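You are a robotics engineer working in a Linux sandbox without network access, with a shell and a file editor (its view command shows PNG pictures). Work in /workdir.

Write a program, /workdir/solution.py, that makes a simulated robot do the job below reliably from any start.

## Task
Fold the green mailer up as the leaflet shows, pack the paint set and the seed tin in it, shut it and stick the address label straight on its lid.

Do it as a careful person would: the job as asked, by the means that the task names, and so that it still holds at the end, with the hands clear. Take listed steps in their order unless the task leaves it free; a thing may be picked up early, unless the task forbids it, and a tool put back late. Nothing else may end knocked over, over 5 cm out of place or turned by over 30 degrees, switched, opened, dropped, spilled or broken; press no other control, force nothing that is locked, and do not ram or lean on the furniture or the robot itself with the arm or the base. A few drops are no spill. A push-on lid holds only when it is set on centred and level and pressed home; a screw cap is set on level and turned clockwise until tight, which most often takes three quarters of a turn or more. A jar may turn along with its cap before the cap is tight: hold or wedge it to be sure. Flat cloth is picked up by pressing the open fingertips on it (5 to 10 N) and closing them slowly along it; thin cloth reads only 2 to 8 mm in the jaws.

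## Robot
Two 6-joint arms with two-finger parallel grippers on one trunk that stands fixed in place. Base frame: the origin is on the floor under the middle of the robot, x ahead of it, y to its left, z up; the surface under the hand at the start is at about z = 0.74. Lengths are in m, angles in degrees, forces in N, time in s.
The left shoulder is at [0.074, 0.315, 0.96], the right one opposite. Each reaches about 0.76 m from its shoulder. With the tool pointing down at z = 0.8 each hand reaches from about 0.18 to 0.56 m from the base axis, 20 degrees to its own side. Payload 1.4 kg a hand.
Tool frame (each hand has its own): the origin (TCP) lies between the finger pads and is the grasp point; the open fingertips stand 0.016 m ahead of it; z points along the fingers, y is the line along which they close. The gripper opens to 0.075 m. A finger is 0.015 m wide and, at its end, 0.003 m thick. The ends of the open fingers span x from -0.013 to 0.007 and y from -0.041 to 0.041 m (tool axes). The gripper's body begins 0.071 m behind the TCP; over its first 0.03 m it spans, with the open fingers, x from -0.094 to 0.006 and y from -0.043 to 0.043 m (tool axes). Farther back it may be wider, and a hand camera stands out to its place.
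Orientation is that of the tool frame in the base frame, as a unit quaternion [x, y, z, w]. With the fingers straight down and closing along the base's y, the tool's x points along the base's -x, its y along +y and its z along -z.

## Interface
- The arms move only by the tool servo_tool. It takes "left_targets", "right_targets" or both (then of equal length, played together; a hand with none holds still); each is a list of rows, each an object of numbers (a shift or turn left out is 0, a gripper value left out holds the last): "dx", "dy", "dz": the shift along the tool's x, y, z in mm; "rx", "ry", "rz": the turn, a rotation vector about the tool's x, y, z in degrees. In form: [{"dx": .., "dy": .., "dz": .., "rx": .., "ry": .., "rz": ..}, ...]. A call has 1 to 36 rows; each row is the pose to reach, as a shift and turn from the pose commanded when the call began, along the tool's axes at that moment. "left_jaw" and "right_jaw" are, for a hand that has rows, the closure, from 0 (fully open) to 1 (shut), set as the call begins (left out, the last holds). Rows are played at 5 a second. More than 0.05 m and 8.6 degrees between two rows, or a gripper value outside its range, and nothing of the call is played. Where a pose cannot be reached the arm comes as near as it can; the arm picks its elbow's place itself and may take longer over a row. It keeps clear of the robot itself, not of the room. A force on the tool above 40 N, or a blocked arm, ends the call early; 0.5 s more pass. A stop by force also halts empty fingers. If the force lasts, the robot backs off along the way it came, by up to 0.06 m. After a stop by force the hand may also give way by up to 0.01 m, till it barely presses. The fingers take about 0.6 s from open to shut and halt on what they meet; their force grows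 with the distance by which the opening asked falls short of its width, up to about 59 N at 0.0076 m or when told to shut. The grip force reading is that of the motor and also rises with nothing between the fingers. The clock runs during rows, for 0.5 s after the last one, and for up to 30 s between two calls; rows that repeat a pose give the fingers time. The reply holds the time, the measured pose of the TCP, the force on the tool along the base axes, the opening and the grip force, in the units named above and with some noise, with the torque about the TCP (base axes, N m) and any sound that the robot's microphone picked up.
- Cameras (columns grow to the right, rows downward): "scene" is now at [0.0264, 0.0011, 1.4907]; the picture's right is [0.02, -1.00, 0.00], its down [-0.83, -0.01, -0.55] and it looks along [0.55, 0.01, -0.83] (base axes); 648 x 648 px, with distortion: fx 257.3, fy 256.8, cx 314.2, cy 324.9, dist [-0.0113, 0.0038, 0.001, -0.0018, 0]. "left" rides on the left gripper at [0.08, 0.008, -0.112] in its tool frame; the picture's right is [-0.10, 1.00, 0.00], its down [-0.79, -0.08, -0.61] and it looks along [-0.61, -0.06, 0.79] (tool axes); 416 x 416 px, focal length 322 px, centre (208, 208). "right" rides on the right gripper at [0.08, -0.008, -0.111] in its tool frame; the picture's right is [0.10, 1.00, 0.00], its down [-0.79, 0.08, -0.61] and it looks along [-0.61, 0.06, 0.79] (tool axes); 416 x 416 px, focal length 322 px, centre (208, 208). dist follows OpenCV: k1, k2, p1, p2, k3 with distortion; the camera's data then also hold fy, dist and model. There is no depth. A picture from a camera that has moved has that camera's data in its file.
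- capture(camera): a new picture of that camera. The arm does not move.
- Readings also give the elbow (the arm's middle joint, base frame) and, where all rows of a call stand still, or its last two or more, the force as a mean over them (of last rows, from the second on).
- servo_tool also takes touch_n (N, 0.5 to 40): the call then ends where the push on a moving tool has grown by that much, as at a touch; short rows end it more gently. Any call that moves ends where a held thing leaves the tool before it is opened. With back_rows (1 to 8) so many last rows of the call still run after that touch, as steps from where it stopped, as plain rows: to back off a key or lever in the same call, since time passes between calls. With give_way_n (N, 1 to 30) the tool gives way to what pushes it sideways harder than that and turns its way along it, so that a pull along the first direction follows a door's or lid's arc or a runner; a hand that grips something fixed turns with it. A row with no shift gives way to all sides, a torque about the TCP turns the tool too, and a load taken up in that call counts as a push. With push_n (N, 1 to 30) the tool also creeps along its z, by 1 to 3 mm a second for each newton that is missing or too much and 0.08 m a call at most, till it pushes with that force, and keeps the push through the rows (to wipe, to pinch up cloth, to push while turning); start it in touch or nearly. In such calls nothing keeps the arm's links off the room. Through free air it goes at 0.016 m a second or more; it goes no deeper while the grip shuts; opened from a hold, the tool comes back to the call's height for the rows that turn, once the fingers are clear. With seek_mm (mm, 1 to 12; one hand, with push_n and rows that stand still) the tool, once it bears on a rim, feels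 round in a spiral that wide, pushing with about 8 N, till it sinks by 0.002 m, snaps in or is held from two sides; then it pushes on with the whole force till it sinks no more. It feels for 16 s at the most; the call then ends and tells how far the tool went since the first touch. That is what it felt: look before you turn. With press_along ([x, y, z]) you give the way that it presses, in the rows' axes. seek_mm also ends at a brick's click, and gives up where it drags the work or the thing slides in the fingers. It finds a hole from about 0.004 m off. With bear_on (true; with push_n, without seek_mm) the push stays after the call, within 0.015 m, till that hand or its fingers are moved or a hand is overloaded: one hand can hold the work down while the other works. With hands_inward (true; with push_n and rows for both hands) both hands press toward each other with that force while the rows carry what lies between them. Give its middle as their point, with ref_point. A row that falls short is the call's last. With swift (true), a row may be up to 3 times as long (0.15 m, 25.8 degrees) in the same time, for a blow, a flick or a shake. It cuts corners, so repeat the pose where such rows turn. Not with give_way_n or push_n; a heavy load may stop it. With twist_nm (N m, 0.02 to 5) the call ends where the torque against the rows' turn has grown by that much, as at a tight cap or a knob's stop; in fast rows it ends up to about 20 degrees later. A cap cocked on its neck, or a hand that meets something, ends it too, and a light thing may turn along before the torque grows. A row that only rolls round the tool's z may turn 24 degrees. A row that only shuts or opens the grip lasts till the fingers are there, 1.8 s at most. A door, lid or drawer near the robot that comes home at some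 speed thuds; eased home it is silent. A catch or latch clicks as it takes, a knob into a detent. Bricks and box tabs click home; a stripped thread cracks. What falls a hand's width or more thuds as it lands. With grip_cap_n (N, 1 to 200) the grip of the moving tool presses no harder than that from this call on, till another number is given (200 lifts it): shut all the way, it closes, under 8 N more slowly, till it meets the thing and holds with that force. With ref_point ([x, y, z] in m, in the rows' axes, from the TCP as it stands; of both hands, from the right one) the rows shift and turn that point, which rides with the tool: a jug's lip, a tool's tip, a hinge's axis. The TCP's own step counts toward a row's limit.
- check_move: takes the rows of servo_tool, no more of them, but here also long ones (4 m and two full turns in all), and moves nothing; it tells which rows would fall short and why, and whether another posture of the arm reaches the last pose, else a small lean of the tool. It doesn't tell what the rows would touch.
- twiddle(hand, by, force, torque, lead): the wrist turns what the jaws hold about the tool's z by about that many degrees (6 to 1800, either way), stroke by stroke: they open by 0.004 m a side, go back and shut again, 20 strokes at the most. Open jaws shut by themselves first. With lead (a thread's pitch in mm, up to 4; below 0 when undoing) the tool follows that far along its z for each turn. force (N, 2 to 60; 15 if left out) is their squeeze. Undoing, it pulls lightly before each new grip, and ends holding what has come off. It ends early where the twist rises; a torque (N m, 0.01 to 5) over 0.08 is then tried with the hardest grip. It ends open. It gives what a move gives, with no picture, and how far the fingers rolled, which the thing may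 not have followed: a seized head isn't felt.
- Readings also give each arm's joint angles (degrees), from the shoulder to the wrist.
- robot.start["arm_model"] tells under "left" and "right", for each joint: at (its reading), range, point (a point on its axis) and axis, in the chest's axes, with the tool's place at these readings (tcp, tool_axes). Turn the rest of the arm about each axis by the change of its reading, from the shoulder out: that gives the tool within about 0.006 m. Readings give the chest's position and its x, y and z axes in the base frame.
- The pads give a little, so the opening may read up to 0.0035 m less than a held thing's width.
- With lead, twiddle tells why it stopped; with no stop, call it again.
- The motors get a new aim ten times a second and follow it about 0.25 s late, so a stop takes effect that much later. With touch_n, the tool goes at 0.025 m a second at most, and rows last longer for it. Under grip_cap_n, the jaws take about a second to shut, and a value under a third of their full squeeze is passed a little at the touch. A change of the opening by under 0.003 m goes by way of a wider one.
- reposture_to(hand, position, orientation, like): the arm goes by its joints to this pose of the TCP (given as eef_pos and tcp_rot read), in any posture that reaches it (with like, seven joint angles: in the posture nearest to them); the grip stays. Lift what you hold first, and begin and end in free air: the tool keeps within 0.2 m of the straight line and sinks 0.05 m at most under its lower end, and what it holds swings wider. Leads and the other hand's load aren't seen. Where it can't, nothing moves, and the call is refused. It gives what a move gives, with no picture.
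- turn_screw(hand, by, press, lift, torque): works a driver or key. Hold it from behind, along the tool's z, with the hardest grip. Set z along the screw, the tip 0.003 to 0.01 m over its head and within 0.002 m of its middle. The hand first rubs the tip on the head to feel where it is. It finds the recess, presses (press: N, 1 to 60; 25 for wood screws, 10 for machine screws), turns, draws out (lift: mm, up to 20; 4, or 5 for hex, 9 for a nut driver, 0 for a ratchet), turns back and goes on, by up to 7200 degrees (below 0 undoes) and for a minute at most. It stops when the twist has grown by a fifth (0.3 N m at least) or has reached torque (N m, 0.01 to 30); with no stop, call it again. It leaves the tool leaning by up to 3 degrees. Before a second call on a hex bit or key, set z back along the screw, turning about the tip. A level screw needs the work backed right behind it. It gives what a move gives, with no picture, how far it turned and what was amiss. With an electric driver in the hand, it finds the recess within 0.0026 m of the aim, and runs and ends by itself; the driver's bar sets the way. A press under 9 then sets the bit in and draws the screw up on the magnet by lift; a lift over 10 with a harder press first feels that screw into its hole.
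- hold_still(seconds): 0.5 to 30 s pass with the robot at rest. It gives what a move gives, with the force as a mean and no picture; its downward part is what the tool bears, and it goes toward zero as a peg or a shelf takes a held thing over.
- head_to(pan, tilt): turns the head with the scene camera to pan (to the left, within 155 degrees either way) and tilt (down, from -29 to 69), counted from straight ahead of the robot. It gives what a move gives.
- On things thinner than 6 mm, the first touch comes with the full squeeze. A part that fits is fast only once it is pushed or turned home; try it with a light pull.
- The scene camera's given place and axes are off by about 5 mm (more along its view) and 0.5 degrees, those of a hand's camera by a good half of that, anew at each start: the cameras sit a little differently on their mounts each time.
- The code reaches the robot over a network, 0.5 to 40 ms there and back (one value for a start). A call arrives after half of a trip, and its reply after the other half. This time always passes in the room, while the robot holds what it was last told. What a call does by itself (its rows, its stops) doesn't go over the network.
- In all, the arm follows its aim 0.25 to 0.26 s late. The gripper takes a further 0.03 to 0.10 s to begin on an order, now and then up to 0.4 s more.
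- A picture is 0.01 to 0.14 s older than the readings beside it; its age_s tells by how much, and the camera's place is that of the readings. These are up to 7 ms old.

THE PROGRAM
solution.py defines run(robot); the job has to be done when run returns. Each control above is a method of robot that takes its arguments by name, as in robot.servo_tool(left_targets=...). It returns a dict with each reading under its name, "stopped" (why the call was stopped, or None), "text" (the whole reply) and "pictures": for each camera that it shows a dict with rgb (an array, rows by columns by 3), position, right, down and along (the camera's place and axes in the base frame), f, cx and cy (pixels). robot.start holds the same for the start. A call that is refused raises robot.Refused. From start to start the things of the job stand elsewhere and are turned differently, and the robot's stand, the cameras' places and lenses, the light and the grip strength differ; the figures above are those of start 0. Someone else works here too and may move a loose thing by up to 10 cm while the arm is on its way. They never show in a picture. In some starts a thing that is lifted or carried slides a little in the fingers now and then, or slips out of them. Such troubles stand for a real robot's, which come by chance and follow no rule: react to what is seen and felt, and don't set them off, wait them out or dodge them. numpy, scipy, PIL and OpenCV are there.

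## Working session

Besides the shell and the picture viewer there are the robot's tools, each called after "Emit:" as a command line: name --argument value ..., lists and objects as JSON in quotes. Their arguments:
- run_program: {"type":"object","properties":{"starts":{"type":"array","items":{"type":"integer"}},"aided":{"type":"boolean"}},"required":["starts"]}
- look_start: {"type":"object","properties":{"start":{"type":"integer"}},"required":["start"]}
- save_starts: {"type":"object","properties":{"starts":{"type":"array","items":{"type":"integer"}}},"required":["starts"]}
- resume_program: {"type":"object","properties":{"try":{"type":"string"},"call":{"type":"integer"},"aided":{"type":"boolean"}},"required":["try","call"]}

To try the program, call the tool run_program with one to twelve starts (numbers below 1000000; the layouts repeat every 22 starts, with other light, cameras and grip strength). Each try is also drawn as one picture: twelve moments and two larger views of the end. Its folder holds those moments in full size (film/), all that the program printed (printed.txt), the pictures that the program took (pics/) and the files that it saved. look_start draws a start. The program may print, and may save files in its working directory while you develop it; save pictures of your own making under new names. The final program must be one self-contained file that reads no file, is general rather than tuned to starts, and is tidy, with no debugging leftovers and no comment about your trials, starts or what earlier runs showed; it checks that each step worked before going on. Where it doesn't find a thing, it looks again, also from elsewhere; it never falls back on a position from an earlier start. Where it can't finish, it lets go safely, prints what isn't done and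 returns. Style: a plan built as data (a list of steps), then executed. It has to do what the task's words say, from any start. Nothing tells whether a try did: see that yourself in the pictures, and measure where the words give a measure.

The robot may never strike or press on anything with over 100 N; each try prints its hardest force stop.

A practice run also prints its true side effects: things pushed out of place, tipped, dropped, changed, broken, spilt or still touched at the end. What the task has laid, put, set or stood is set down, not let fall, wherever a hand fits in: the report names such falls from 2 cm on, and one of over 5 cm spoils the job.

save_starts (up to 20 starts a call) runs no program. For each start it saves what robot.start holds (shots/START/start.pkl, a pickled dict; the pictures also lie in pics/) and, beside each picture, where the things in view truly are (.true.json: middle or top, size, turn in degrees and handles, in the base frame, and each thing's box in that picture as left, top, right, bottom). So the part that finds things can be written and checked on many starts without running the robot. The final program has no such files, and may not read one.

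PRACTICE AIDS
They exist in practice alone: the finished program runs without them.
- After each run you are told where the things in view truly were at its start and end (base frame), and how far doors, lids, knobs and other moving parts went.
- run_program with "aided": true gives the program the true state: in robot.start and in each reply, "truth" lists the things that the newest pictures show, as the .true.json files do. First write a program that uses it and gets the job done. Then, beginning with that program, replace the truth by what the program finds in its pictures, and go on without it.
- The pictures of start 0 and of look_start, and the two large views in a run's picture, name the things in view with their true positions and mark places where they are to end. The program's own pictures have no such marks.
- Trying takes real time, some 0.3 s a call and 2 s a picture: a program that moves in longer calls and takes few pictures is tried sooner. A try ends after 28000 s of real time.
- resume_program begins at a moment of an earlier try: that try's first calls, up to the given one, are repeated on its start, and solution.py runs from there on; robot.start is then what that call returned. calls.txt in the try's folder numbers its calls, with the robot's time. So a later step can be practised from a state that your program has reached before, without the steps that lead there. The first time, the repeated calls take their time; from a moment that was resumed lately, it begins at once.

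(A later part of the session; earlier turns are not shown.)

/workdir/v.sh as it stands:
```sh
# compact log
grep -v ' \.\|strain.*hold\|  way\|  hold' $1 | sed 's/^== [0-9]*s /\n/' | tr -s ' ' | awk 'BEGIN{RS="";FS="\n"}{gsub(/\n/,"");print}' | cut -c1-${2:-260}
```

Emit:
run_program --starts '[0,1,4,5,7,10,11,12,15,16,19,21]' --aided true

```text
start 0: the program ran to its end; ended at 1650 s after 1039 calls; force stops 0; side effects: none; picture: runs/091_start0/film.png
truly, at the start (base frame, m): green mailer middle [0.427, 0.067, 0.741], turned -109.0 degrees; paint set middle [0.625, 0.467, 0.758], turned 64.0 degrees; green mailer inside top [0.431, 0.066, 0.743], turned -109.0 degrees; seed tin middle [0.706, 0.428, 0.758], turned 64.0 degrees; address label middle [0.431, -0.278, 0.815], turned -85.0 degrees; green mailer right front ear middle [0.308, -0.013, 0.741], turned to -0.0 degrees (shut 90.0, open 0.0); green mailer right wall top middle [0.375, -0.084, 0.741], turned to 0.0 degrees (shut 90.0, open 0.0); green mailer right outer wall middle [0.386, -0.051, 0.741], turned to -0.0 degrees (shut 90.0, open 0.0); green mailer right inner wall middle [0.364, -0.116, 0.741], turned to 0.0 degrees (shut 90.0, open 0.0); green mailer front wall middle [0.344, 0.096, 0.741], turned to 0.0 degrees (shut 90.0, open 0.0); green mailer right back ear middle [0.471, -0.07, 0.741], turned to 0.0 degrees (shut 90.0, open 0.0); green mailer back wall middle [0.51, 0.039, 0.741], turned to -0.0 degrees (shut 90.0, open 0.0); green mailer left front ear middle [0.382, 0.204, 0.741], turned to -0.0 degrees (shut 90.0, open 0.0); green mailer right lid wing middle [0.558, -0.089, 0.741], turned to 0.0 degrees (shut 90.0, open 0.0); green mailer left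 outer wall middle [0.468, 0.185, 0.741], turned to -0.0 degrees (shut 90.0, open 0.0); label feeder middle [0.475, -0.275, 0.777], turned -85.0 degrees
truly, at the end (base frame, m): green mailer middle [0.352, 0.091, 0.797], turned -75.0 degrees; paint set middle [0.625, 0.467, 0.758], turned 64.0 degrees; green mailer inside top [0.355, 0.092, 0.793], turned -75.0 degrees; seed tin middle [0.706, 0.428, 0.758], turned 64.0 degrees; address label middle [0.431, -0.278, 0.815], turned -85.0 degrees; green mailer left wall top middle [0.377, 0.223, 0.809], turned to 25.7 degrees (shut 90.0, open 0.0); green mailer left outer wall middle [0.351, 0.202, 0.803], turned to 63.8 degrees (shut 90.0, open 0.0); green mailer left front ear middle [0.352, 0.184, 0.836], turned to 89.3 degrees (shut 90.0, open 0.0); green mailer left inner wall middle [0.397, 0.198, 0.812], turned to 72.4 degrees (shut 90.0, open 0.0); label feeder middle [0.475, -0.275, 0.777], turned -85.0 degrees
truly, parts that move: green mailer right front ear turns from 90 (shut) to 0 (open) degrees: -0 at the start, -20 to 145.2 on the way, 69.9 at the end; green mailer right wall top turns from 90 (shut) to 0 (open) degrees: 0 at the start, -2.6 to 14.6 on the way, 2.6 at the end; green mailer right outer wall turns from 90 (shut) to 0 (open) degrees: -0 at the start, -0.7 to 14.8 on the way, 0.5 at the end; green mailer right inner wall turns from 90 (shut) to 0 (open) degrees: 0 at the start, 0 to 40.9 on the way, 19.1 at the end; green mailer front wall turns from 90 (shut) to 0 (open) degrees: 0 at the start, 0 to 143.6 on the way, 87.3 at the end; green mailer right back ear turns from 90 (shut) to 0 (open) degrees: 0 at the start, -11.4 to 144.2 on the way, 78.1 at the end; green mailer back wall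 turns from 90 (shut) to 0 (open) degrees: -0 at the start, -0 to 141.6 on the way, 78.1 at the end; green mailer left front ear turns from 90 (shut) to 0 (open) degrees: -0 at the start, -20 to 151.7 on the way, 89.3 at the end

start 1: the program ran to its end; ended at 2444 s after 1674 calls; force stops 1, the hardest at 40 N; side effects: none; picture: runs/091_start1/film.png
truly, at the start (base frame, m): green mailer middle [0.535, 0.043, 0.741], turned 44.0 degrees; paint set middle [0.404, 0.361, 0.758], turned 140.0 degrees; green mailer inside top [0.533, 0.046, 0.743], turned 44.0 degrees; seed tin middle [0.463, 0.43, 0.758], turned 140.0 degrees; address label middle [0.437, -0.235, 0.815], turned -120.0 degrees; green mailer tuck flap middle [0.358, 0.229, 0.741], turned to -0.0 degrees (shut 90.0, open 0.0); green mailer lid middle [0.415, 0.169, 0.741], turned to -0.0 degrees (shut 90.0, open 0.0); green mailer left lid wing middle [0.339, 0.097, 0.741], turned to 0.0 degrees (shut 90.0, open 0.0); green mailer right lid wing middle [0.491, 0.242, 0.741], turned to 0.0 degrees (shut 90.0, open 0.0); gift board middle [0.435, 0.398, 0.744], turned 140.0 degrees; label feeder middle [0.476, -0.258, 0.777], turned -120.0 degrees; green mailer back wall middle [0.475, 0.106, 0.741], turned to -0.0 degrees (shut 90.0, open 0.0); green mailer left back ear middle [0.392, 0.026, 0.741], turned to 0.0 degrees (shut 90.0, open 0.0); green mailer right back ear middle [0.559, 0.185, 0.741], turned to 0.0 degrees (shut 90.0, open 0.0); green mailer left outer wall middle [0.445, -0.044, 0.741], turned to -0.0 degrees (shut 90.0, open 0.0); green mailer left wall top middle [0.42, -0.068, 0.741], turned to 0.0 degrees (shut 90.0, open 0.0)
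truly, at the end (base frame, m): address label middle [0.414, -0.036, 0.804], turned -93.0 degrees; gift board middle [0.436, 0.398, 0.744], turned 140.0 degrees
truly, parts that move: green mailer tuck flap turns from 90 (shut) to 0 (open) degrees: -0 at the start, -0 to 117 on the way, 87.7 at the end; green mailer lid turns from 90 (shut) to 0 (open) degrees: -0 at the start, -6.5 to 91.7 on the way, 91.7 at the end; green mailer left lid wing turns from 90 (shut) to 0 (open) degrees: 0 at the start, 0 to 149.6 on the way, 89.3 at the end; green mailer right lid wing turns from 90 (shut) to 0 (open) degrees: 0 at the start, 0 to 152.9 on the way, 91.3 at the end; green mailer back wall turns from 90 (shut) to 0 (open) degrees: -0 at the start, -0.1 to 141 on the way, 90.7 at the end; green mailer left back ear turns from 90 (shut) to 0 (open) degrees: 0 at the start, -10.2 to 144.3 on the way, 89.5 at the end; green mailer right back ear turns from 90 (shut) to 0 (open) degrees: 0 at the start, -10.2 to 141.8 on the way, 89.4 at the end; green mailer left outer wall turns from 90 (shut) to 0 (open) degrees: -0 at the start, -0 to 104.8 on the way, 89.6 at the end

start 4: the program ran to its end; ended at 2045 s after 1542 calls; force stops 0; side effects: none; picture: runs/091_start4/film.png
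truly, at the start (base frame, m): green mailer middle [0.466, 0.093, 0.741], turned 154.0 degrees; paint set middle [0.386, 0.536, 0.758], turned -17.0 degrees; green mailer inside top [0.465, 0.089, 0.743], turned 154.0 degrees; seed tin middle [0.359, 0.45, 0.758], turned -17.0 degrees; address label middle [0.391, -0.255, 0.815], turned -100.0 degrees; green mailer right lid wing middle [0.295, -0.018, 0.741], turned to 0.0 degrees (shut 90.0, open 0.0); green mailer right back ear middle [0.325, 0.065, 0.741], turned to 0.0 degrees (shut 90.0, open 0.0); green mailer right front ear middle [0.401, 0.221, 0.741], turned to -0.0 degrees (shut 90.0, open 0.0); green mailer right inner wall middle [0.292, 0.178, 0.741], turned to 0.0 degrees (shut 90.0, open 0.0); green mailer lid middle [0.39, -0.064, 0.741], turned to -0.0 degrees (shut 90.0, open 0.0); green mailer right wall top middle [0.323, 0.163, 0.741], turned to 0.0 degrees (shut 90.0, open 0.0); green mailer right outer wall middle [0.354, 0.148, 0.741], turned to -0.0 degrees (shut 90.0, open 0.0); green mailer tuck flap middle [0.354, -0.138, 0.741], turned to -0.0 degrees (shut 90.0, open 0.0); green mailer back wall middle [0.428, 0.014, 0.741], turned to -0.0 degrees (shut 90.0, open 0.0); gift board middle [0.372, 0.49, 0.744], turned -17.0 degrees; green mailer front wall middle [0.505, 0.172, 0.741], turned to 0.0 degrees (shut 90.0, open 0.0)
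truly, at the end (base frame, m): green mailer middle [0.399, 0.031, 0.741], turned -112.0 degrees; paint set middle [0.416, 0.071, 0.752], turned -22.0 degrees; green mailer inside top [0.403, 0.03, 0.743], turned -112.0 degrees; seed tin middle [0.403, -0.009, 0.752], turned -110.0 degrees; address label middle [0.391, -0.255, 0.815], turned -100.0 degrees; gift board middle [0.372, 0.49, 0.744], turned -17.0 degrees; label feeder middle [0.436, -0.263, 0.777], turned -100.0 degrees
truly, parts that move: green mailer right lid wing turns from 90 (shut) to 0 (open) degrees: 0 at the start, 0 to 148.6 on the way, 88.9 at the end; green mailer right back ear turns from 90 (shut) to 0 (open) degrees: 0 at the start, -11.6 to 146 on the way, 89.4 at the end; green mailer right front ear turns from 90 (shut) to 0 (open) degrees: -0 at the start, -13.9 to 145.5 on the way, 89.5 at the end; green mailer right inner wall turns from 90 (shut) to 0 (open) degrees: 0 at the start, -0.6 to 111.3 on the way, 89 at the end; green mailer lid turns from 90 (shut) to 0 (open) degrees: -0 at the start, -5.9 to 14.2 on the way, -1.5 at the end; green mailer right wall top turns from 90 (shut) to 0 (open) degrees: 0 at the start, -3.1 to 99.2 on the way, 90.3 at the end; green mailer right outer wall turns from 90 (shut) to 0 (open) degrees: -0 at the start, -0.3 to 90.4 on the way, 89.5 at the end; green mailer tuck flap turns from 90 (shut) to 0 (open) degrees: -0 at the start, -0 to 0.1 on the way, 0 at the end

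start 5: the program ran to its end; ended at 1569 s after 1107 calls; force stops 1, the hardest at 40 N; side effects: none; picture: runs/091_start5/film.png
truly, at the start (base frame, m): green mailer middle [0.527, 0.019, 0.741], turned 76.0 degrees; paint set middle [0.393, 0.315, 0.758], turned 173.0 degrees; green mailer inside top [0.523, 0.02, 0.743], turned 76.0 degrees; seed tin middle [0.404, 0.405, 0.758], turned 173.0 degrees; address label middle [0.418, -0.26, 0.815], turned -98.0 degrees; green mailer right lid wing middle [0.384, 0.164, 0.741], turned to 0.0 degrees (shut 90.0, open 0.0); gift board middle [0.399, 0.363, 0.744], turned 173.0 degrees; green mailer tuck flap middle [0.278, 0.083, 0.741], turned to -0.0 degrees (shut 90.0, open 0.0); green mailer right back ear middle [0.472, 0.152, 0.741], turned to 0.0 degrees (shut 90.0, open 0.0); green mailer lid middle [0.358, 0.062, 0.741], turned to -0.0 degrees (shut 90.0, open 0.0); label feeder middle [0.463, -0.266, 0.777], turned -98.0 degrees; green mailer back wall middle [0.442, 0.041, 0.741], turned to -0.0 degrees (shut 90.0, open 0.0); green mailer right wall top middle [0.567, 0.174, 0.741], turned to 0.0 degrees (shut 90.0, open 0.0); green mailer right inner wall middle [0.575, 0.207, 0.741], turned to 0.0 degrees (shut 90.0, open 0.0); green mailer right outer wall middle [0.558, 0.14, 0.741], turned to -0.0 degrees (shut 90.0, open 0.0); green mailer left lid wing middle [0.332, -0.04, 0.741], turned to 0.0 degrees (shut 90.0, open 0.0)
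truly, at the end (base frame, m): green mailer middle [0.42, 0.047, 0.741], turned -94.0 degrees; paint set middle [0.393, 0.315, 0.758], turned 173.0 degrees; green mailer inside top [0.424, 0.046, 0.743], turned -94.0 degrees; seed tin middle [0.404, 0.405, 0.758], turned 173.0 degrees; address label middle [0.418, -0.26, 0.815], turned -98.0 degrees; gift board middle [0.399, 0.363, 0.744], turned 173.0 degrees; label feeder middle [0.463, -0.266, 0.777], turned -98.0 degrees
truly, parts that move: green mailer right lid wing turns from 90 (shut) to 0 (open) degrees: 0 at the start, 0 to 0.2 on the way, 0.1 at the end; green mailer tuck flap turns from 90 (shut) to 0 (open) degrees: -0 at the start, -0 to 0.1 on the way, 0 at the end; green mailer right back ear turns from 90 (shut) to 0 (open) degrees: 0 at the start, -11.7 to 138.1 on the way, 81.5 at the end; green mailer lid turns from 90 (shut) to 0 (open) degrees: -0 at the start, -0.5 to 14.5 on the way, -0.5 at the end; green mailer back wall turns from 90 (shut) to 0 (open) degrees: -0 at the start, -0 to 141.7 on the way, 67.2 at the end; green mailer right wall top turns from 90 (shut) to 0 (open) degrees: 0 at the start, -2.2 to 14.6 on the way, 1.2 at the end; green mailer right inner wall turns from 90 (shut) to 0 (open) degrees: 0 at the start, -0.7 to 45.8 on the way, 21.4 at the end; green mailer right outer wall turns from 90 (shut) to 0 (open) degrees: -0 at the start, -0.1 to 7.5 on the way, -0 at the end

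start 7: the program ran to its end; ended at 2407 s after 1682 calls; force stops 0; side effects: none; picture: runs/091_start7/film.png
truly, at the start (base frame, m): green mailer middle [0.519, 0.123, 0.741], turned 151.0 degrees; green mailer inside top [0.518, 0.119, 0.743], turned 151.0 degrees; seed tin middle [0.704, 0.423, 0.758], turned 70.0 degrees; green mailer right lid wing middle [0.342, 0.021, 0.741], turned to 0.0 degrees (shut 90.0, open 0.0); green mailer right inner wall middle [0.35, 0.217, 0.741], turned to 0.0 degrees (shut 90.0, open 0.0); green mailer right back ear middle [0.377, 0.103, 0.741], turned to 0.0 degrees (shut 90.0, open 0.0); green mailer right wall top middle [0.38, 0.2, 0.741], turned to 0.0 degrees (shut 90.0, open 0.0); green mailer tuck flap middle [0.394, -0.102, 0.741], turned to -0.0 degrees (shut 90.0, open 0.0); green mailer lid middle [0.435, -0.03, 0.741], turned to -0.0 degrees (shut 90.0, open 0.0); green mailer right outer wall middle [0.41, 0.184, 0.741], turned to -0.0 degrees (shut 90.0, open 0.0); green mailer right front ear middle [0.461, 0.254, 0.741], turned to -0.0 degrees (shut 90.0, open 0.0); green mailer back wall middle [0.477, 0.046, 0.741], turned to -0.0 degrees (shut 90.0, open 0.0); green mailer left lid wing middle [0.526, -0.081, 0.741], turned to 0.0 degrees (shut 90.0, open 0.0); green mailer front wall middle [0.562, 0.199, 0.741], turned to 0.0 degrees (shut 90.0, open 0.0); green mailer left back ear middle [0.578, -0.009, 0.741], turned to 0.0 degrees (shut 90.0, open 0.0); label feeder middle [0.521, -0.273, 0.777], turned -108.0 degrees
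truly, at the end (base frame, m): address label middle [0.381, -0.009, 0.804], turned -101.0 degrees
truly, parts that move: green mailer right lid wing turns from 90 (shut) to 0 (open) degrees: 0 at the start, 0 to 147.7 on the way, 89 at the end; green mailer right inner wall turns from 90 (shut) to 0 (open) degrees: 0 at the start, 0 to 110.2 on the way, 87.1 at the end; green mailer right back ear turns from 90 (shut) to 0 (open) degrees: 0 at the start, -10.8 to 140.1 on the way, 89.5 at the end; green mailer right wall top turns from 90 (shut) to 0 (open) degrees: 0 at the start, -2.4 to 93.9 on the way, 92.2 at the end; green mailer tuck flap turns from 90 (shut) to 0 (open) degrees: -0 at the start, -1.5 to 118.4 on the way, 88.2 at the end; green mailer lid turns from 90 (shut) to 0 (open) degrees: -0 at the start, -5.9 to 91.4 on the way, 91.4 at the end; green mailer right outer wall turns from 90 (shut) to 0 (open) degrees: -0 at the start, -0 to 90.7 on the way, 89.6 at the end; green mailer right front ear turns from 90 (shut) to 0 (open) degrees: -0 at the start, -16.4 to 141.4 on the way, 89.5 at the end

start 10: the program ran to its end; ended at 2284 s after 1512 calls; force stops 0; side effects: none; picture: runs/091_start10/film.png
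truly, at the start (base frame, m): green mailer middle [0.39, -0.076, 0.741], turned -81.0 degrees; paint set middle [0.596, 0.186, 0.758], turned -95.0 degrees; green mailer inside top [0.394, -0.076, 0.743], turned -81.0 degrees; seed tin middle [0.507, 0.194, 0.758], turned -95.0 degrees; address label middle [0.379, -0.408, 0.815], turned -80.0 degrees; green mailer right front ear middle [0.322, -0.203, 0.741], turned to -0.0 degrees (shut 90.0, open 0.0); green mailer right outer wall middle [0.409, -0.2, 0.741], turned to -0.0 degrees (shut 90.0, open 0.0); green mailer right wall top middle [0.415, -0.234, 0.741], turned to 0.0 degrees (shut 90.0, open 0.0); green mailer right inner wall middle [0.42, -0.268, 0.741], turned to 0.0 degrees (shut 90.0, open 0.0); green mailer front wall middle [0.304, -0.09, 0.741], turned to 0.0 degrees (shut 90.0, open 0.0); green mailer right back ear middle [0.493, -0.177, 0.741], turned to 0.0 degrees (shut 90.0, open 0.0); label feeder middle [0.424, -0.4, 0.777], turned -80.0 degrees; green mailer back wall middle [0.477, -0.063, 0.741], turned to -0.0 degrees (shut 90.0, open 0.0); green mailer left front ear middle [0.287, 0.024, 0.741], turned to -0.0 degrees (shut 90.0, open 0.0); green mailer right lid wing middle [0.579, -0.154, 0.741], turned to 0.0 degrees (shut 90.0, open 0.0); green mailer left outer wall middle [0.371, 0.047, 0.741], turned to -0.0 degrees (shut 90.0, open 0.0)
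truly, at the end (base frame, m): address label middle [0.382, -0.006, 0.803], turned -82.0 degrees; label feeder middle [0.424, -0.4, 0.777], turned -80.0 degrees
truly, parts that move: green mailer right front ear turns from 90 (shut) to 0 (open) degrees: -0 at the start, -8.5 to 151.9 on the way, 89.5 at the end; green mailer right outer wall turns from 90 (shut) to 0 (open) degrees: -0 at the start, -0 to 90.5 on the way, 89.6 at the end; green mailer right wall top turns from 90 (shut) to 0 (open) degrees: 0 at the start, -2.8 to 99 on the way, 92.9 at the end; green mailer right inner wall turns from 90 (shut) to 0 (open) degrees: 0 at the start, -0.4 to 107.2 on the way, 86.5 at the end; green mailer front wall turns from 90 (shut) to 0 (open) degrees: 0 at the start, 0 to 139 on the way, 90.5 at the end; green mailer right back ear turns from 90 (shut) to 0 (open) degrees: 0 at the start, -10.1 to 147 on the way, 89.5 at the end; green mailer back wall turns from 90 (shut) to 0 (open) degrees: -0 at the start, -0 to 141 on the way, 89 at the end; green mailer left front ear turns from 90 (shut) to 0 (open) degrees: -0 at the start, -8.5 to 141.7 on the way, 89.5 at the end

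start 11: the program ran to its end; ended at 1704 s after 1171 calls; force stops 0; side effects: none; picture: runs/091_start11/film.png
truly, at the start (base frame, m): green mailer middle [0.482, 0.034, 0.741], turned -64.0 degrees; paint set middle [0.725, 0.391, 0.758], turned -86.0 degrees; green mailer inside top [0.486, 0.036, 0.743], turned -64.0 degrees; seed tin middle [0.636, 0.385, 0.758], turned -86.0 degrees; green mailer front wall middle [0.403, -0.004, 0.741], turned to 0.0 degrees (shut 90.0, open 0.0); green mailer left front ear middle [0.355, 0.1, 0.741], turned to -0.0 degrees (shut 90.0, open 0.0); green mailer right front ear middle [0.454, -0.107, 0.741], turned to -0.0 degrees (shut 90.0, open 0.0); green mailer left outer wall middle [0.429, 0.147, 0.741], turned to -0.0 degrees (shut 90.0, open 0.0); green mailer right outer wall middle [0.536, -0.079, 0.741], turned to -0.0 degrees (shut 90.0, open 0.0); green mailer left wall top middle [0.413, 0.178, 0.741], turned to 0.0 degrees (shut 90.0, open 0.0); green mailer right wall top middle [0.551, -0.11, 0.741], turned to 0.0 degrees (shut 90.0, open 0.0); green mailer left inner wall middle [0.399, 0.209, 0.741], turned to 0.0 degrees (shut 90.0, open 0.0); green mailer right inner wall middle [0.566, -0.141, 0.741], turned to 0.0 degrees (shut 90.0, open 0.0); green mailer back wall middle [0.562, 0.072, 0.741], turned to -0.0 degrees (shut 90.0, open 0.0); green mailer left back ear middle [0.511, 0.175, 0.741], turned to 0.0 degrees (shut 90.0, open 0.0); green mailer right back ear middle [0.61, -0.032, 0.741], turned to 0.0 degrees (shut 90.0, open 0.0)
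truly, at the end (base frame, m): green mailer middle [0.376, -0.035, 0.741], turned -90.0 degrees; paint set middle [0.725, 0.391, 0.758], turned -86.0 degrees; green mailer inside top [0.38, -0.035, 0.743], turned -90.0 degrees; seed tin middle [0.636, 0.385, 0.758], turned -86.0 degrees; address label middle [0.471, -0.363, 0.815], turned -80.0 degrees; label feeder middle [0.515, -0.355, 0.777], turned -80.0 degrees; green mailer right inner wall middle [0.375, -0.226, 0.755], turned to 23.7 degrees (shut 90.0, open 0.0); green mailer right wall top middle [0.375, -0.195, 0.742], turned to 0.2 degrees (shut 90.0, open 0.0)
truly, parts that move: green mailer front wall turns from 90 (shut) to 0 (open) degrees: 0 at the start, 0 to 141.3 on the way, 84.5 at the end; green mailer left front ear turns from 90 (shut) to 0 (open) degrees: -0 at the start, -13.2 to 150.1 on the way, 89 at the end; green mailer right front ear turns from 90 (shut) to 0 (open) degrees: -0 at the start, -13.2 to 143.7 on the way, 68.8 at the end; green mailer left outer wall turns from 90 (shut) to 0 (open) degrees: -0 at the start, -0.1 to 110.3 on the way, 64.4 at the end; green mailer right outer wall turns from 90 (shut) to 0 (open) degrees: -0 at the start, -0 to 9.5 on the way, 0.4 at the end; green mailer left wall top turns from 90 (shut) to 0 (open) degrees: 0 at the start, -3 to 61.4 on the way, 35 at the end; green mailer right wall top turns from 90 (shut) to 0 (open) degrees: 0 at the start, -2.7 to 14.6 on the way, 0.2 at the end; green mailer left inner wall turns from 90 (shut) to 0 (open) degrees: 0 at the start, 0 to 124.5 on the way, 73.5 at the end

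start 12: the program ran to its end; ended at 2217 s after 1508 calls; force stops 0; side effects: none; picture: runs/091_start12/film.png
truly, at the start (base frame, m): green mailer middle [0.458, -0.105, 0.741], turned -105.0 degrees; paint set middle [0.491, 0.331, 0.758], turned 38.0 degrees; green mailer inside top [0.462, -0.106, 0.743], turned -105.0 degrees; seed tin middle [0.546, 0.26, 0.758], turned 38.0 degrees; address label middle [0.543, -0.415, 0.815], turned -82.0 degrees; green mailer right front ear middle [0.344, -0.193, 0.741], turned to -0.0 degrees (shut 90.0, open 0.0); green mailer right outer wall middle [0.425, -0.226, 0.741], turned to -0.0 degrees (shut 90.0, open 0.0); green mailer right wall top middle [0.416, -0.259, 0.741], turned to 0.0 degrees (shut 90.0, open 0.0); green mailer left front ear middle [0.404, 0.029, 0.741], turned to -0.0 degrees (shut 90.0, open 0.0); green mailer right inner wall middle [0.407, -0.292, 0.741], turned to 0.0 degrees (shut 90.0, open 0.0); green mailer front wall middle [0.373, -0.082, 0.741], turned to 0.0 degrees (shut 90.0, open 0.0); green mailer right back ear middle [0.512, -0.239, 0.741], turned to 0.0 degrees (shut 90.0, open 0.0); green mailer left wall top middle [0.5, 0.049, 0.741], turned to 0.0 degrees (shut 90.0, open 0.0); green mailer left outer wall middle [0.491, 0.016, 0.741], turned to -0.0 degrees (shut 90.0, open 0.0); green mailer left inner wall middle [0.509, 0.082, 0.741], turned to 0.0 degrees (shut 90.0, open 0.0); green mailer back wall middle [0.543, -0.128, 0.741], turned to -0.0 degrees (shut 90.0, open 0.0)
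truly, at the end (base frame, m): address label middle [0.413, -0.03, 0.804], turned -92.0 degrees
truly, parts that move: green mailer right front ear turns from 90 (shut) to 0 (open) degrees: -0 at the start, -14.4 to 141.3 on the way, 89.5 at the end; green mailer right outer wall turns from 90 (shut) to 0 (open) degrees: -0 at the start, -0 to 90.5 on the way, 89.5 at the end; green mailer right wall top turns from 90 (shut) to 0 (open) degrees: 0 at the start, -2.8 to 98.8 on the way, 92.2 at the end; green mailer left front ear turns from 90 (shut) to 0 (open) degrees: -0 at the start, -14.4 to 147.9 on the way, 89.5 at the end; green mailer right inner wall turns from 90 (shut) to 0 (open) degrees: 0 at the start, -0.1 to 111.2 on the way, 87.2 at the end; green mailer front wall turns from 90 (shut) to 0 (open) degrees: 0 at the start, 0 to 141.9 on the way, 85.8 at the end; green mailer right back ear turns from 90 (shut) to 0 (open) degrees: 0 at the start, -12.8 to 143 on the way, 89.5 at the end; green mailer left wall top turns from 90 (shut) to 0 (open) degrees: 0 at the start, -2 to 99 on the way, 87.7 at the end

start 15: the program ran to its end; ended at 1338 s after 758 calls; force stops 0; side effects: none; picture: runs/091_start15/film.png
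truly, at the start (base frame, m): green mailer middle [0.373, 0.099, 0.741], turned -111.0 degrees; paint set middle [0.433, 0.456, 0.758], turned -75.0 degrees; green mailer inside top [0.376, 0.098, 0.743], turned -111.0 degrees; seed tin middle [0.346, 0.431, 0.758], turned -75.0 degrees; address label middle [0.405, -0.289, 0.815], turned -69.0 degrees; green mailer right wall top middle [0.315, -0.05, 0.741], turned to 0.0 degrees (shut 90.0, open 0.0); green mailer right inner wall middle [0.303, -0.082, 0.741], turned to 0.0 degrees (shut 90.0, open 0.0); green mailer right outer wall middle [0.328, -0.017, 0.741], turned to -0.0 degrees (shut 90.0, open 0.0); green mailer right front ear middle [0.251, 0.023, 0.741], turned to -0.0 degrees (shut 90.0, open 0.0); green mailer left front ear middle [0.333, 0.238, 0.741], turned to -0.0 degrees (shut 90.0, open 0.0); green mailer right back ear middle [0.412, -0.039, 0.741], turned to 0.0 degrees (shut 90.0, open 0.0); green mailer front wall middle [0.291, 0.131, 0.741], turned to 0.0 degrees (shut 90.0, open 0.0); green mailer left outer wall middle [0.417, 0.216, 0.741], turned to -0.0 degrees (shut 90.0, open 0.0); green mailer left wall top middle [0.43, 0.249, 0.741], turned to 0.0 degrees (shut 90.0, open 0.0); green mailer left inner wall middle [0.442, 0.281, 0.741], turned to 0.0 degrees (shut 90.0, open 0.0); green mailer back wall middle [0.455, 0.068, 0.741], turned to -0.0 degrees (shut 90.0, open 0.0)
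truly, at the end (base frame, m): green mailer middle [0.406, 0.031, 0.741], turned -91.0 degrees; paint set middle [0.433, 0.456, 0.758], turned -75.0 degrees; green mailer inside top [0.41, 0.031, 0.743], turned -91.0 degrees; seed tin middle [0.346, 0.431, 0.758], turned -75.0 degrees; address label middle [0.406, -0.289, 0.815], turned -69.0 degrees; gift board middle [0.387, 0.443, 0.744], turned -75.0 degrees; label feeder middle [0.448, -0.273, 0.777], turned -69.0 degrees; green mailer left inner wall middle [0.409, 0.224, 0.752], turned to 18.6 degrees (shut 90.0, open 0.0)
truly, parts that move: green mailer right wall top turns from 90 (shut) to 0 (open) degrees: 0 at the start, -0.5 to 0 on the way, -0.1 at the end; green mailer right inner wall turns from 90 (shut) to 0 (open) degrees: 0 at the start, 0 to 0.6 on the way, 0.1 at the end; green mailer right outer wall turns from 90 (shut) to 0 (open) degrees: -0 at the start, -0.1 to 0.9 on the way, 0 at the end; green mailer right front ear turns from 90 (shut) to 0 (open) degrees: -0 at the start, -13.7 to 146.3 on the way, 87 at the end; green mailer left front ear turns from 90 (shut) to 0 (open) degrees: -0 at the start, -13.7 to 153.9 on the way, 91.7 at the end; green mailer right back ear turns from 90 (shut) to 0 (open) degrees: 0 at the start, -12.8 to 135.4 on the way, 80.3 at the end; green mailer front wall turns from 90 (shut) to 0 (open) degrees: 0 at the start, 0 to 141.5 on the way, 79 at the end; green mailer left outer wall turns from 90 (shut) to 0 (open) degrees: -0 at the start, -0.1 to 9 on the way, 0.2 at the end

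start 16: the program ran to its end; ended at 2187 s after 1505 calls; force stops 1, the hardest at 40 N; side effects: none; picture: runs/091_start16/film.png
truly, at the start (base frame, m): green mailer middle [0.44, 0.021, 0.741], turned -94.0 degrees; paint set middle [0.459, 0.448, 0.758], turned 6.0 degrees; green mailer inside top [0.444, 0.021, 0.743], turned -94.0 degrees; seed tin middle [0.468, 0.358, 0.758], turned 6.0 degrees; address label middle [0.467, -0.293, 0.815], turned -100.0 degrees; green mailer left front ear middle [0.36, 0.141, 0.741], turned to -0.0 degrees (shut 90.0, open 0.0); green mailer left wall top middle [0.45, 0.181, 0.741], turned to 0.0 degrees (shut 90.0, open 0.0); green mailer left inner wall middle [0.452, 0.215, 0.741], turned to 0.0 degrees (shut 90.0, open 0.0); green mailer left outer wall middle [0.447, 0.146, 0.741], turned to -0.0 degrees (shut 90.0, open 0.0); green mailer front wall middle [0.352, 0.026, 0.741], turned to 0.0 degrees (shut 90.0, open 0.0); green mailer left back ear middle [0.533, 0.13, 0.741], turned to 0.0 degrees (shut 90.0, open 0.0); label feeder middle [0.511, -0.301, 0.777], turned -100.0 degrees; gift board middle [0.464, 0.4, 0.744], turned 6.0 degrees; green mailer back wall middle [0.528, 0.016, 0.741], turned to -0.0 degrees (shut 90.0, open 0.0); green mailer right inner wall middle [0.428, -0.173, 0.741], turned to 0.0 degrees (shut 90.0, open 0.0); green mailer right front ear middle [0.346, -0.088, 0.741], turned to -0.0 degrees (shut 90.0, open 0.0)
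truly, at the end (base frame, m): address label middle [0.395, -0.033, 0.804], turned -99.0 degrees; gift board middle [0.464, 0.4, 0.744], turned 6.0 degrees; label feeder middle [0.511, -0.301, 0.777], turned -100.0 degrees
truly, parts that move: green mailer left front ear turns from 90 (shut) to 0 (open) degrees: -0 at the start, -17.4 to 150.6 on the way, 89.5 at the end; green mailer left wall top turns from 90 (shut) to 0 (open) degrees: 0 at the start, -2.2 to 93.7 on the way, 89.2 at the end; green mailer left inner wall turns from 90 (shut) to 0 (open) degrees: 0 at the start, 0 to 109.8 on the way, 90.1 at the end; green mailer left outer wall turns from 90 (shut) to 0 (open) degrees: -0 at the start, -0 to 106.8 on the way, 89.6 at the end; green mailer front wall turns from 90 (shut) to 0 (open) degrees: 0 at the start, 0 to 142.6 on the way, 86 at the end; green mailer left back ear turns from 90 (shut) to 0 (open) degrees: 0 at the start, -10.5 to 149.5 on the way, 89.5 at the end; green mailer back wall turns from 90 (shut) to 0 (open) degrees: -0 at the start, -0 to 141.2 on the way, 90.4 at the end; green mailer right inner wall turns from 90 (shut) to 0 (open) degrees: 0 at the start, -1.6 to 110.7 on the way, 89.4 at the end

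start 19: the program ran to its end; ended at 1702 s after 1161 calls; force stops 0; side effects: none; picture: runs/091_start19/film.png
truly, at the start (base frame, m): green mailer middle [0.351, 0.001, 0.741], turned -114.0 degrees; paint set middle [0.589, 0.349, 0.758], turned -50.0 degrees; green mailer inside top [0.355, -0.001, 0.743], turned -114.0 degrees; seed tin middle [0.52, 0.291, 0.758], turned -50.0 degrees; address label middle [0.389, -0.39, 0.815], turned -83.0 degrees; green mailer right outer wall middle [0.301, -0.114, 0.741], turned to -0.0 degrees (shut 90.0, open 0.0); green mailer right wall top middle [0.287, -0.146, 0.741], turned to 0.0 degrees (shut 90.0, open 0.0); green mailer right back ear middle [0.384, -0.139, 0.741], turned to 0.0 degrees (shut 90.0, open 0.0); green mailer right front ear middle [0.226, -0.07, 0.741], turned to -0.0 degrees (shut 90.0, open 0.0); green mailer right inner wall middle [0.273, -0.177, 0.741], turned to 0.0 degrees (shut 90.0, open 0.0); green mailer back wall middle [0.432, -0.035, 0.741], turned to -0.0 degrees (shut 90.0, open 0.0); green mailer front wall middle [0.271, 0.036, 0.741], turned to 0.0 degrees (shut 90.0, open 0.0); green mailer right lid wing middle [0.469, -0.166, 0.741], turned to 0.0 degrees (shut 90.0, open 0.0); green mailer lid middle [0.511, -0.069, 0.741], turned to -0.0 degrees (shut 90.0, open 0.0); green mailer left outer wall middle [0.401, 0.115, 0.741], turned to -0.0 degrees (shut 90.0, open 0.0); green mailer left back ear middle [0.476, 0.071, 0.741], turned to 0.0 degrees (shut 90.0, open 0.0)
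truly, at the end (base frame, m): green mailer middle [0.384, 0.0, 0.741], turned -81.0 degrees; paint set middle [0.589, 0.349, 0.758], turned -50.0 degrees; green mailer inside top [0.388, 0.001, 0.743], turned -81.0 degrees; seed tin middle [0.52, 0.291, 0.758], turned -50.0 degrees; address label middle [0.389, -0.39, 0.815], turned -83.0 degrees; label feeder middle [0.433, -0.384, 0.777], turned -83.0 degrees
truly, parts that move: green mailer right outer wall turns from 90 (shut) to 0 (open) degrees: -0 at the start, -0.1 to 8.4 on the way, 0.7 at the end; green mailer right wall top turns from 90 (shut) to 0 (open) degrees: 0 at the start, -2.5 to 14.3 on the way, 0.1 at the end; green mailer right back ear turns from 90 (shut) to 0 (open) degrees: 0 at the start, -10.3 to 143.3 on the way, 68.9 at the end; green mailer right front ear turns from 90 (shut) to 0 (open) degrees: -0 at the start, -11.4 to 141 on the way, 68.4 at the end; green mailer right inner wall turns from 90 (shut) to 0 (open) degrees: 0 at the start, 0 to 49.6 on the way, 23.7 at the end; green mailer back wall turns from 90 (shut) to 0 (open) degrees: -0 at the start, -0 to 141.1 on the way, 82.8 at the end; green mailer front wall turns from 90 (shut) to 0 (open) degrees: 0 at the start, 0 to 140.4 on the way, 84 at the end; green mailer right lid wing turns from 90 (shut) to 0 (open) degrees: 0 at the start, 0 to 0.2 on the way, 0.1 at the end

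start 21: the program ran to its end; ended at 2191 s after 1640 calls; force stops 0; side effects: none; picture: runs/091_start21/film.png
truly, at the start (base frame, m): green mailer middle [0.428, 0.055, 0.741], turned -104.0 degrees; paint set middle [0.639, 0.312, 0.758], turned 2.0 degrees; green mailer inside top [0.432, 0.054, 0.743], turned -104.0 degrees; seed tin middle [0.642, 0.222, 0.758], turned 2.0 degrees; address label middle [0.459, -0.394, 0.815], turned -72.0 degrees; green mailer right front ear middle [0.316, -0.035, 0.741], turned to -0.0 degrees (shut 90.0, open 0.0); green mailer right wall top middle [0.39, -0.1, 0.741], turned to 0.0 degrees (shut 90.0, open 0.0); green mailer right inner wall middle [0.381, -0.133, 0.741], turned to 0.0 degrees (shut 90.0, open 0.0); green mailer right outer wall middle [0.398, -0.066, 0.741], turned to -0.0 degrees (shut 90.0, open 0.0); green mailer front wall middle [0.343, 0.076, 0.741], turned to 0.0 degrees (shut 90.0, open 0.0); green mailer right back ear middle [0.485, -0.077, 0.741], turned to 0.0 degrees (shut 90.0, open 0.0); green mailer back wall middle [0.514, 0.034, 0.741], turned to -0.0 degrees (shut 90.0, open 0.0); green mailer left front ear middle [0.372, 0.188, 0.741], turned to -0.0 degrees (shut 90.0, open 0.0); green mailer left inner wall middle [0.475, 0.244, 0.741], turned to 0.0 degrees (shut 90.0, open 0.0); green mailer right lid wing middle [0.572, -0.089, 0.741], turned to 0.0 degrees (shut 90.0, open 0.0); green mailer left wall top middle [0.466, 0.211, 0.741], turned to 0.0 degrees (shut 90.0, open 0.0)
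truly, at the end (base frame, m): green mailer middle [0.422, -0.004, 0.741], turned -98.0 degrees; paint set middle [0.42, 0.041, 0.752], turned -7.0 degrees; green mailer inside top [0.426, -0.005, 0.743], turned -98.0 degrees; address label middle [0.459, -0.394, 0.815], turned -72.0 degrees; label feeder middle [0.502, -0.38, 0.777], turned -72.0 degrees
truly, parts that move: green mailer right front ear turns from 90 (shut) to 0 (open) degrees: -0 at the start, -8.2 to 146.2 on the way, 89.5 at the end; green mailer right wall top turns from 90 (shut) to 0 (open) degrees: 0 at the start, -2.7 to 96.5 on the way, 89.2 at the end; green mailer right inner wall turns from 90 (shut) to 0 (open) degrees: 0 at the start, 0 to 110.3 on the way, 90.2 at the end; green mailer right outer wall turns from 90 (shut) to 0 (open) degrees: -0 at the start, -0.1 to 91.2 on the way, 89.6 at the end; green mailer front wall turns from 90 (shut) to 0 (open) degrees: 0 at the start, 0 to 138.9 on the way, 91.2 at the end; green mailer right back ear turns from 90 (shut) to 0 (open) degrees: 0 at the start, -11.7 to 150.1 on the way, 89.4 at the end; green mailer back wall turns from 90 (shut) to 0 (open) degrees: -0 at the start, -0 to 141.7 on the way, 91.2 at the end; green mailer left front ear turns from 90 (shut) to 0 (open) degrees: -0 at the start, -8.2 to 150.2 on the way, 89.5 at the end
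```

```bash
cd /workdir; cat w.sh; sh w.sh 091 140 22
```

```text
# troubles only
for d in runs/$1*; do echo "### ${d#runs/}"; sh v.sh $d/out.txt 2000 | grep -v calibrate | grep 'While\|FAILED\|GAVE\|Error\|ALL DONE\|RETRY' | sed 's/While trying to [^:]*:/!!/g' | cut -c1-${2:-300} | head -${3:-4}; done
### 091_start0
#582 prise_side right  strain 0.6  seen y=15 Ri=-3 | seen Ro=3 Ri=-7 | Ri-8 FAILED
#625 prise_side right RETRY strain 0.6  seen y=19 Ri=-2 | seen | Ri-5 FAILED
#668 prise_side right RETRY strain 0.6  seen y=22 Ro=0 Ri=21 |
#783 roll_side left  strain 1.1  stop 1354.3 stopped in row 2 (left hand): the held thing left the tool; the commanded pose is now the ['per
#898 roll_side left RETRY strain 99.0 -> slide 400 -10 -90  seen y=140 yaw=99 F=32 B=53 lid=18 tuck=97 Lfe=126 Lbe=-6 Lo=39 Li=155 Lw=6 Rfe=
#922 seat_side left !! the left hand cannot reach at Trouble perform seat_side travel seen x=460 y=135 yaw=106 B=24 lid=62 tuck=97 Lfe=142 L
#956 roll_side left RETRY strain 99.0 -> slide 400 -10 -90 (12s) seen x=471 y=139 F=-8 B=13 lid=68 Lfe=163 Lbe=38 Lo=-30 Li=181 Rfe=133 Rbe=
#980 roll_side left RETRY strain 99.0 -> slide 400 -10 -90 (2s) seen y=135 lid=66 Lbe=52 Lo=-53 Li=182 Ro=119 Ri=26 Rw=127 | x+116 y+42 yaw+
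#1000 roll_side left RETRY strain 99.0 -> slide 400 -10 -90 (2s) seen tuck=95 Rfe=156 Ri=16 | x+114 y+44 yaw+181 F-89 Lfe+75 Lo-117 Li+77 Lw
### 091_start1
#549 fold_ear right back wall  strain 2.6 -> slide 380 50 -90 (80s) tow [-191, 0] [190, -1] 3x -> 380 47 -91 seen x=379 y=46 yaw=-90 B=76 | 
#603 fold_ear right back wall RETRY strain 1.5 (37s) seen B=72 Rbe=88 |
#1624 press_label  strain 0.0  seen | Lt+10ALL DONE 2431 cpu 547
### 091_start10
#1462 press_label  strain 0.0  seen |ALL DONE 2270 cpu 516
### 091_start11
#708 roll_side left  strain 0.4  stop 1230.7 stopped in row 2 (left hand): the held thing left the tool; the commanded pose is now the ['per
#833 roll_side left RETRY strain 0.2  seen y=-38 yaw=-93 F=85 Lbe=87 Lt=80 Li=109 | Lfe+5 Lt+45 seen Lbe=75 Lt=32 | FAILED
#940 roll_side left RETRY strain 0.2  seen x=368 y=-34 Lbe=87 Lt=80 | Lt+45 seen Lfe=90 Lbe=76 Lt=32 Rbe=70 | FAILED
#1047 roll_side left RETRY strain 0.1  seen x=364 Lfe=94 Lbe=86 Lt=80 Rfe=-2 | Lfe+5 Rfe-71 Lt+45 seen Lfe=91 Lbe=76 Lt=32 | Rfe-70 FAILEDGA
### 091_start12
#1458 press_label  strain 0.0  seen | tuck+6ALL DONE 2203 cpu 405
### 091_start15
#590 prise_side right  strain 3.3 -> slide 400 30 -90 (1s) tow [-126, -21] [190, -1] 3x -> 403 28 -90 seen x=403 yaw=-91 | seen | seen | FAI
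#650 prise_side right RETRY strain 1.2 (2s) seen Ri=-3 | seen | FAILED
#681 prise_side right RETRY strain 1.2 (1s) seen | seen | FAILED
#712 prise_side right RETRY strain 1.2 (1s) seen | seen | FAILEDGAVE UP prise the right side up
### 091_start16
#583 prise_side right  strain 0.2  stop 1068.5 stopped in row 4 (right hand): the force on the tool passed its limit at 40 N (the reading ['
#628 prise_side right RETRY strain 0.2  seen Ri=25 | Rt-18
#1457 press_label  strain 0.0  seen |ALL DONE 2174 cpu 411
### 091_start19
#702 roll_side left  strain 0.3  stop 1247.5 stopped in row 3 (left hand): the held thing left the tool; the commanded pose is now the ['per
#823 roll_side left RETRY strain 0.6  seen x=389 yaw=-85 F=84 Lt=80 | Lfe+10 Lt+44 seen Lfe=92 Lt=32 | FAILED
#930 roll_side left RETRY strain 0.6  seen x=384 y=-1 Lt=80 | Lt+44 seen Lfe=89 Lt=32 | FAILED
#1037 roll_side left RETRY strain 0.9  seen x=379 y=5 yaw=-81 Lfe=93 Lt=80 Lw=27 | Lt+44 seen Lt=32 | FAILEDGAVE UP roll the left side in
### 091_start21
#1327 tuck_flap left  strain 1.4  seen x=405 lid=47 tuck=103 | tuck+37 doubt98 seen tuck=66 | FAILED
#1401 tuck_flap left RETRY strain 0.8  seen x=410 tuck=103 | tuck+37 doubt97 seen tuck=66 | FAILED
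#1475 tuck_flap left RETRY strain 0.7  seen x=414 yaw=-97 tuck=103 | tuck+37 doubt98 seen F=94 tuck=66 | FAILED
#1549 tuck_flap left RETRY strain 0.7  seen x=420 tuck=103 | tuck+37 doubt106 seen tuck=65 | FAILEDGAVE UP tuck the flap in
### 091_start4
#1455 fold_flap left  strain 99.0 -> slide 430 -10 -90  seen |!! the hands have no room for it at Trouble prepare seen | seen | FAILED
#1473 fold_flap left  strain 99.0 -> slide 430 -10 -90 (1s) seen |!! the hands have no room for it at Trouble prepare seen | seen | FAILED
#1491 fold_flap left  strain 99.0 -> slide 430 -10 -90  seen |!! the hands have no room for it at Trouble prepare seen | seen | FAILED
#1509 fold_flap left  strain 99.0 -> slide 430 -10 -90  seen |!! the hands have no room for it at Trouble prepare seen | seen | FAILEDGAVE U
### 091_start5
#818 raise_side left  strain 0.5  seen F=68 B=61 Lo=63 Lt=32 Li=29 | Lt+23 seen Lt=0 | Lt-9 FAILED
#890 raise_side left RETRY strain 0.4  seen tuck=4 Lt=32 Li=33 Lw=30 | Lt+23
#962 roll_side left  strain 99.0 -> slide 410 50 -90  tow [-50, -1] [126, -20] 11x -> 410 52 -92 (x-7) seen x=417 y=52 yaw=-94 B=66 Lo=60 | 
#1030 roll_side left  strain 99.0 -> slide 410 50 -90  seen | Lt+23!! the hands have no room for it at Trouble prepare seen Li=28 | Lt+23 se
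#1050 roll_side left  strain 99.0 -> slide 410 50 -90  seen | Lt+23!! the hands have no room for it at Trouble prepare seen Lfe=90 | Lt+23 s
#1070 roll_side left  strain 99.0 -> slide 410 50 -90  seen Ri=22 | Lt+23!! the hands have no room for it at Trouble prepare seen | Lt+23 se
### 091_start7
#1245 fold_wing right  strain 0.5  seen x=403 yaw=-100 B=89 tuck=1 Rw=25 | seen | FAILED
#1296 fold_wing right RETRY strain 1.0  seen x=398 y=3 Rw=91 |
#1634 press_label  strain 0.0  seen |ALL DONE 2392 cpu 476
```

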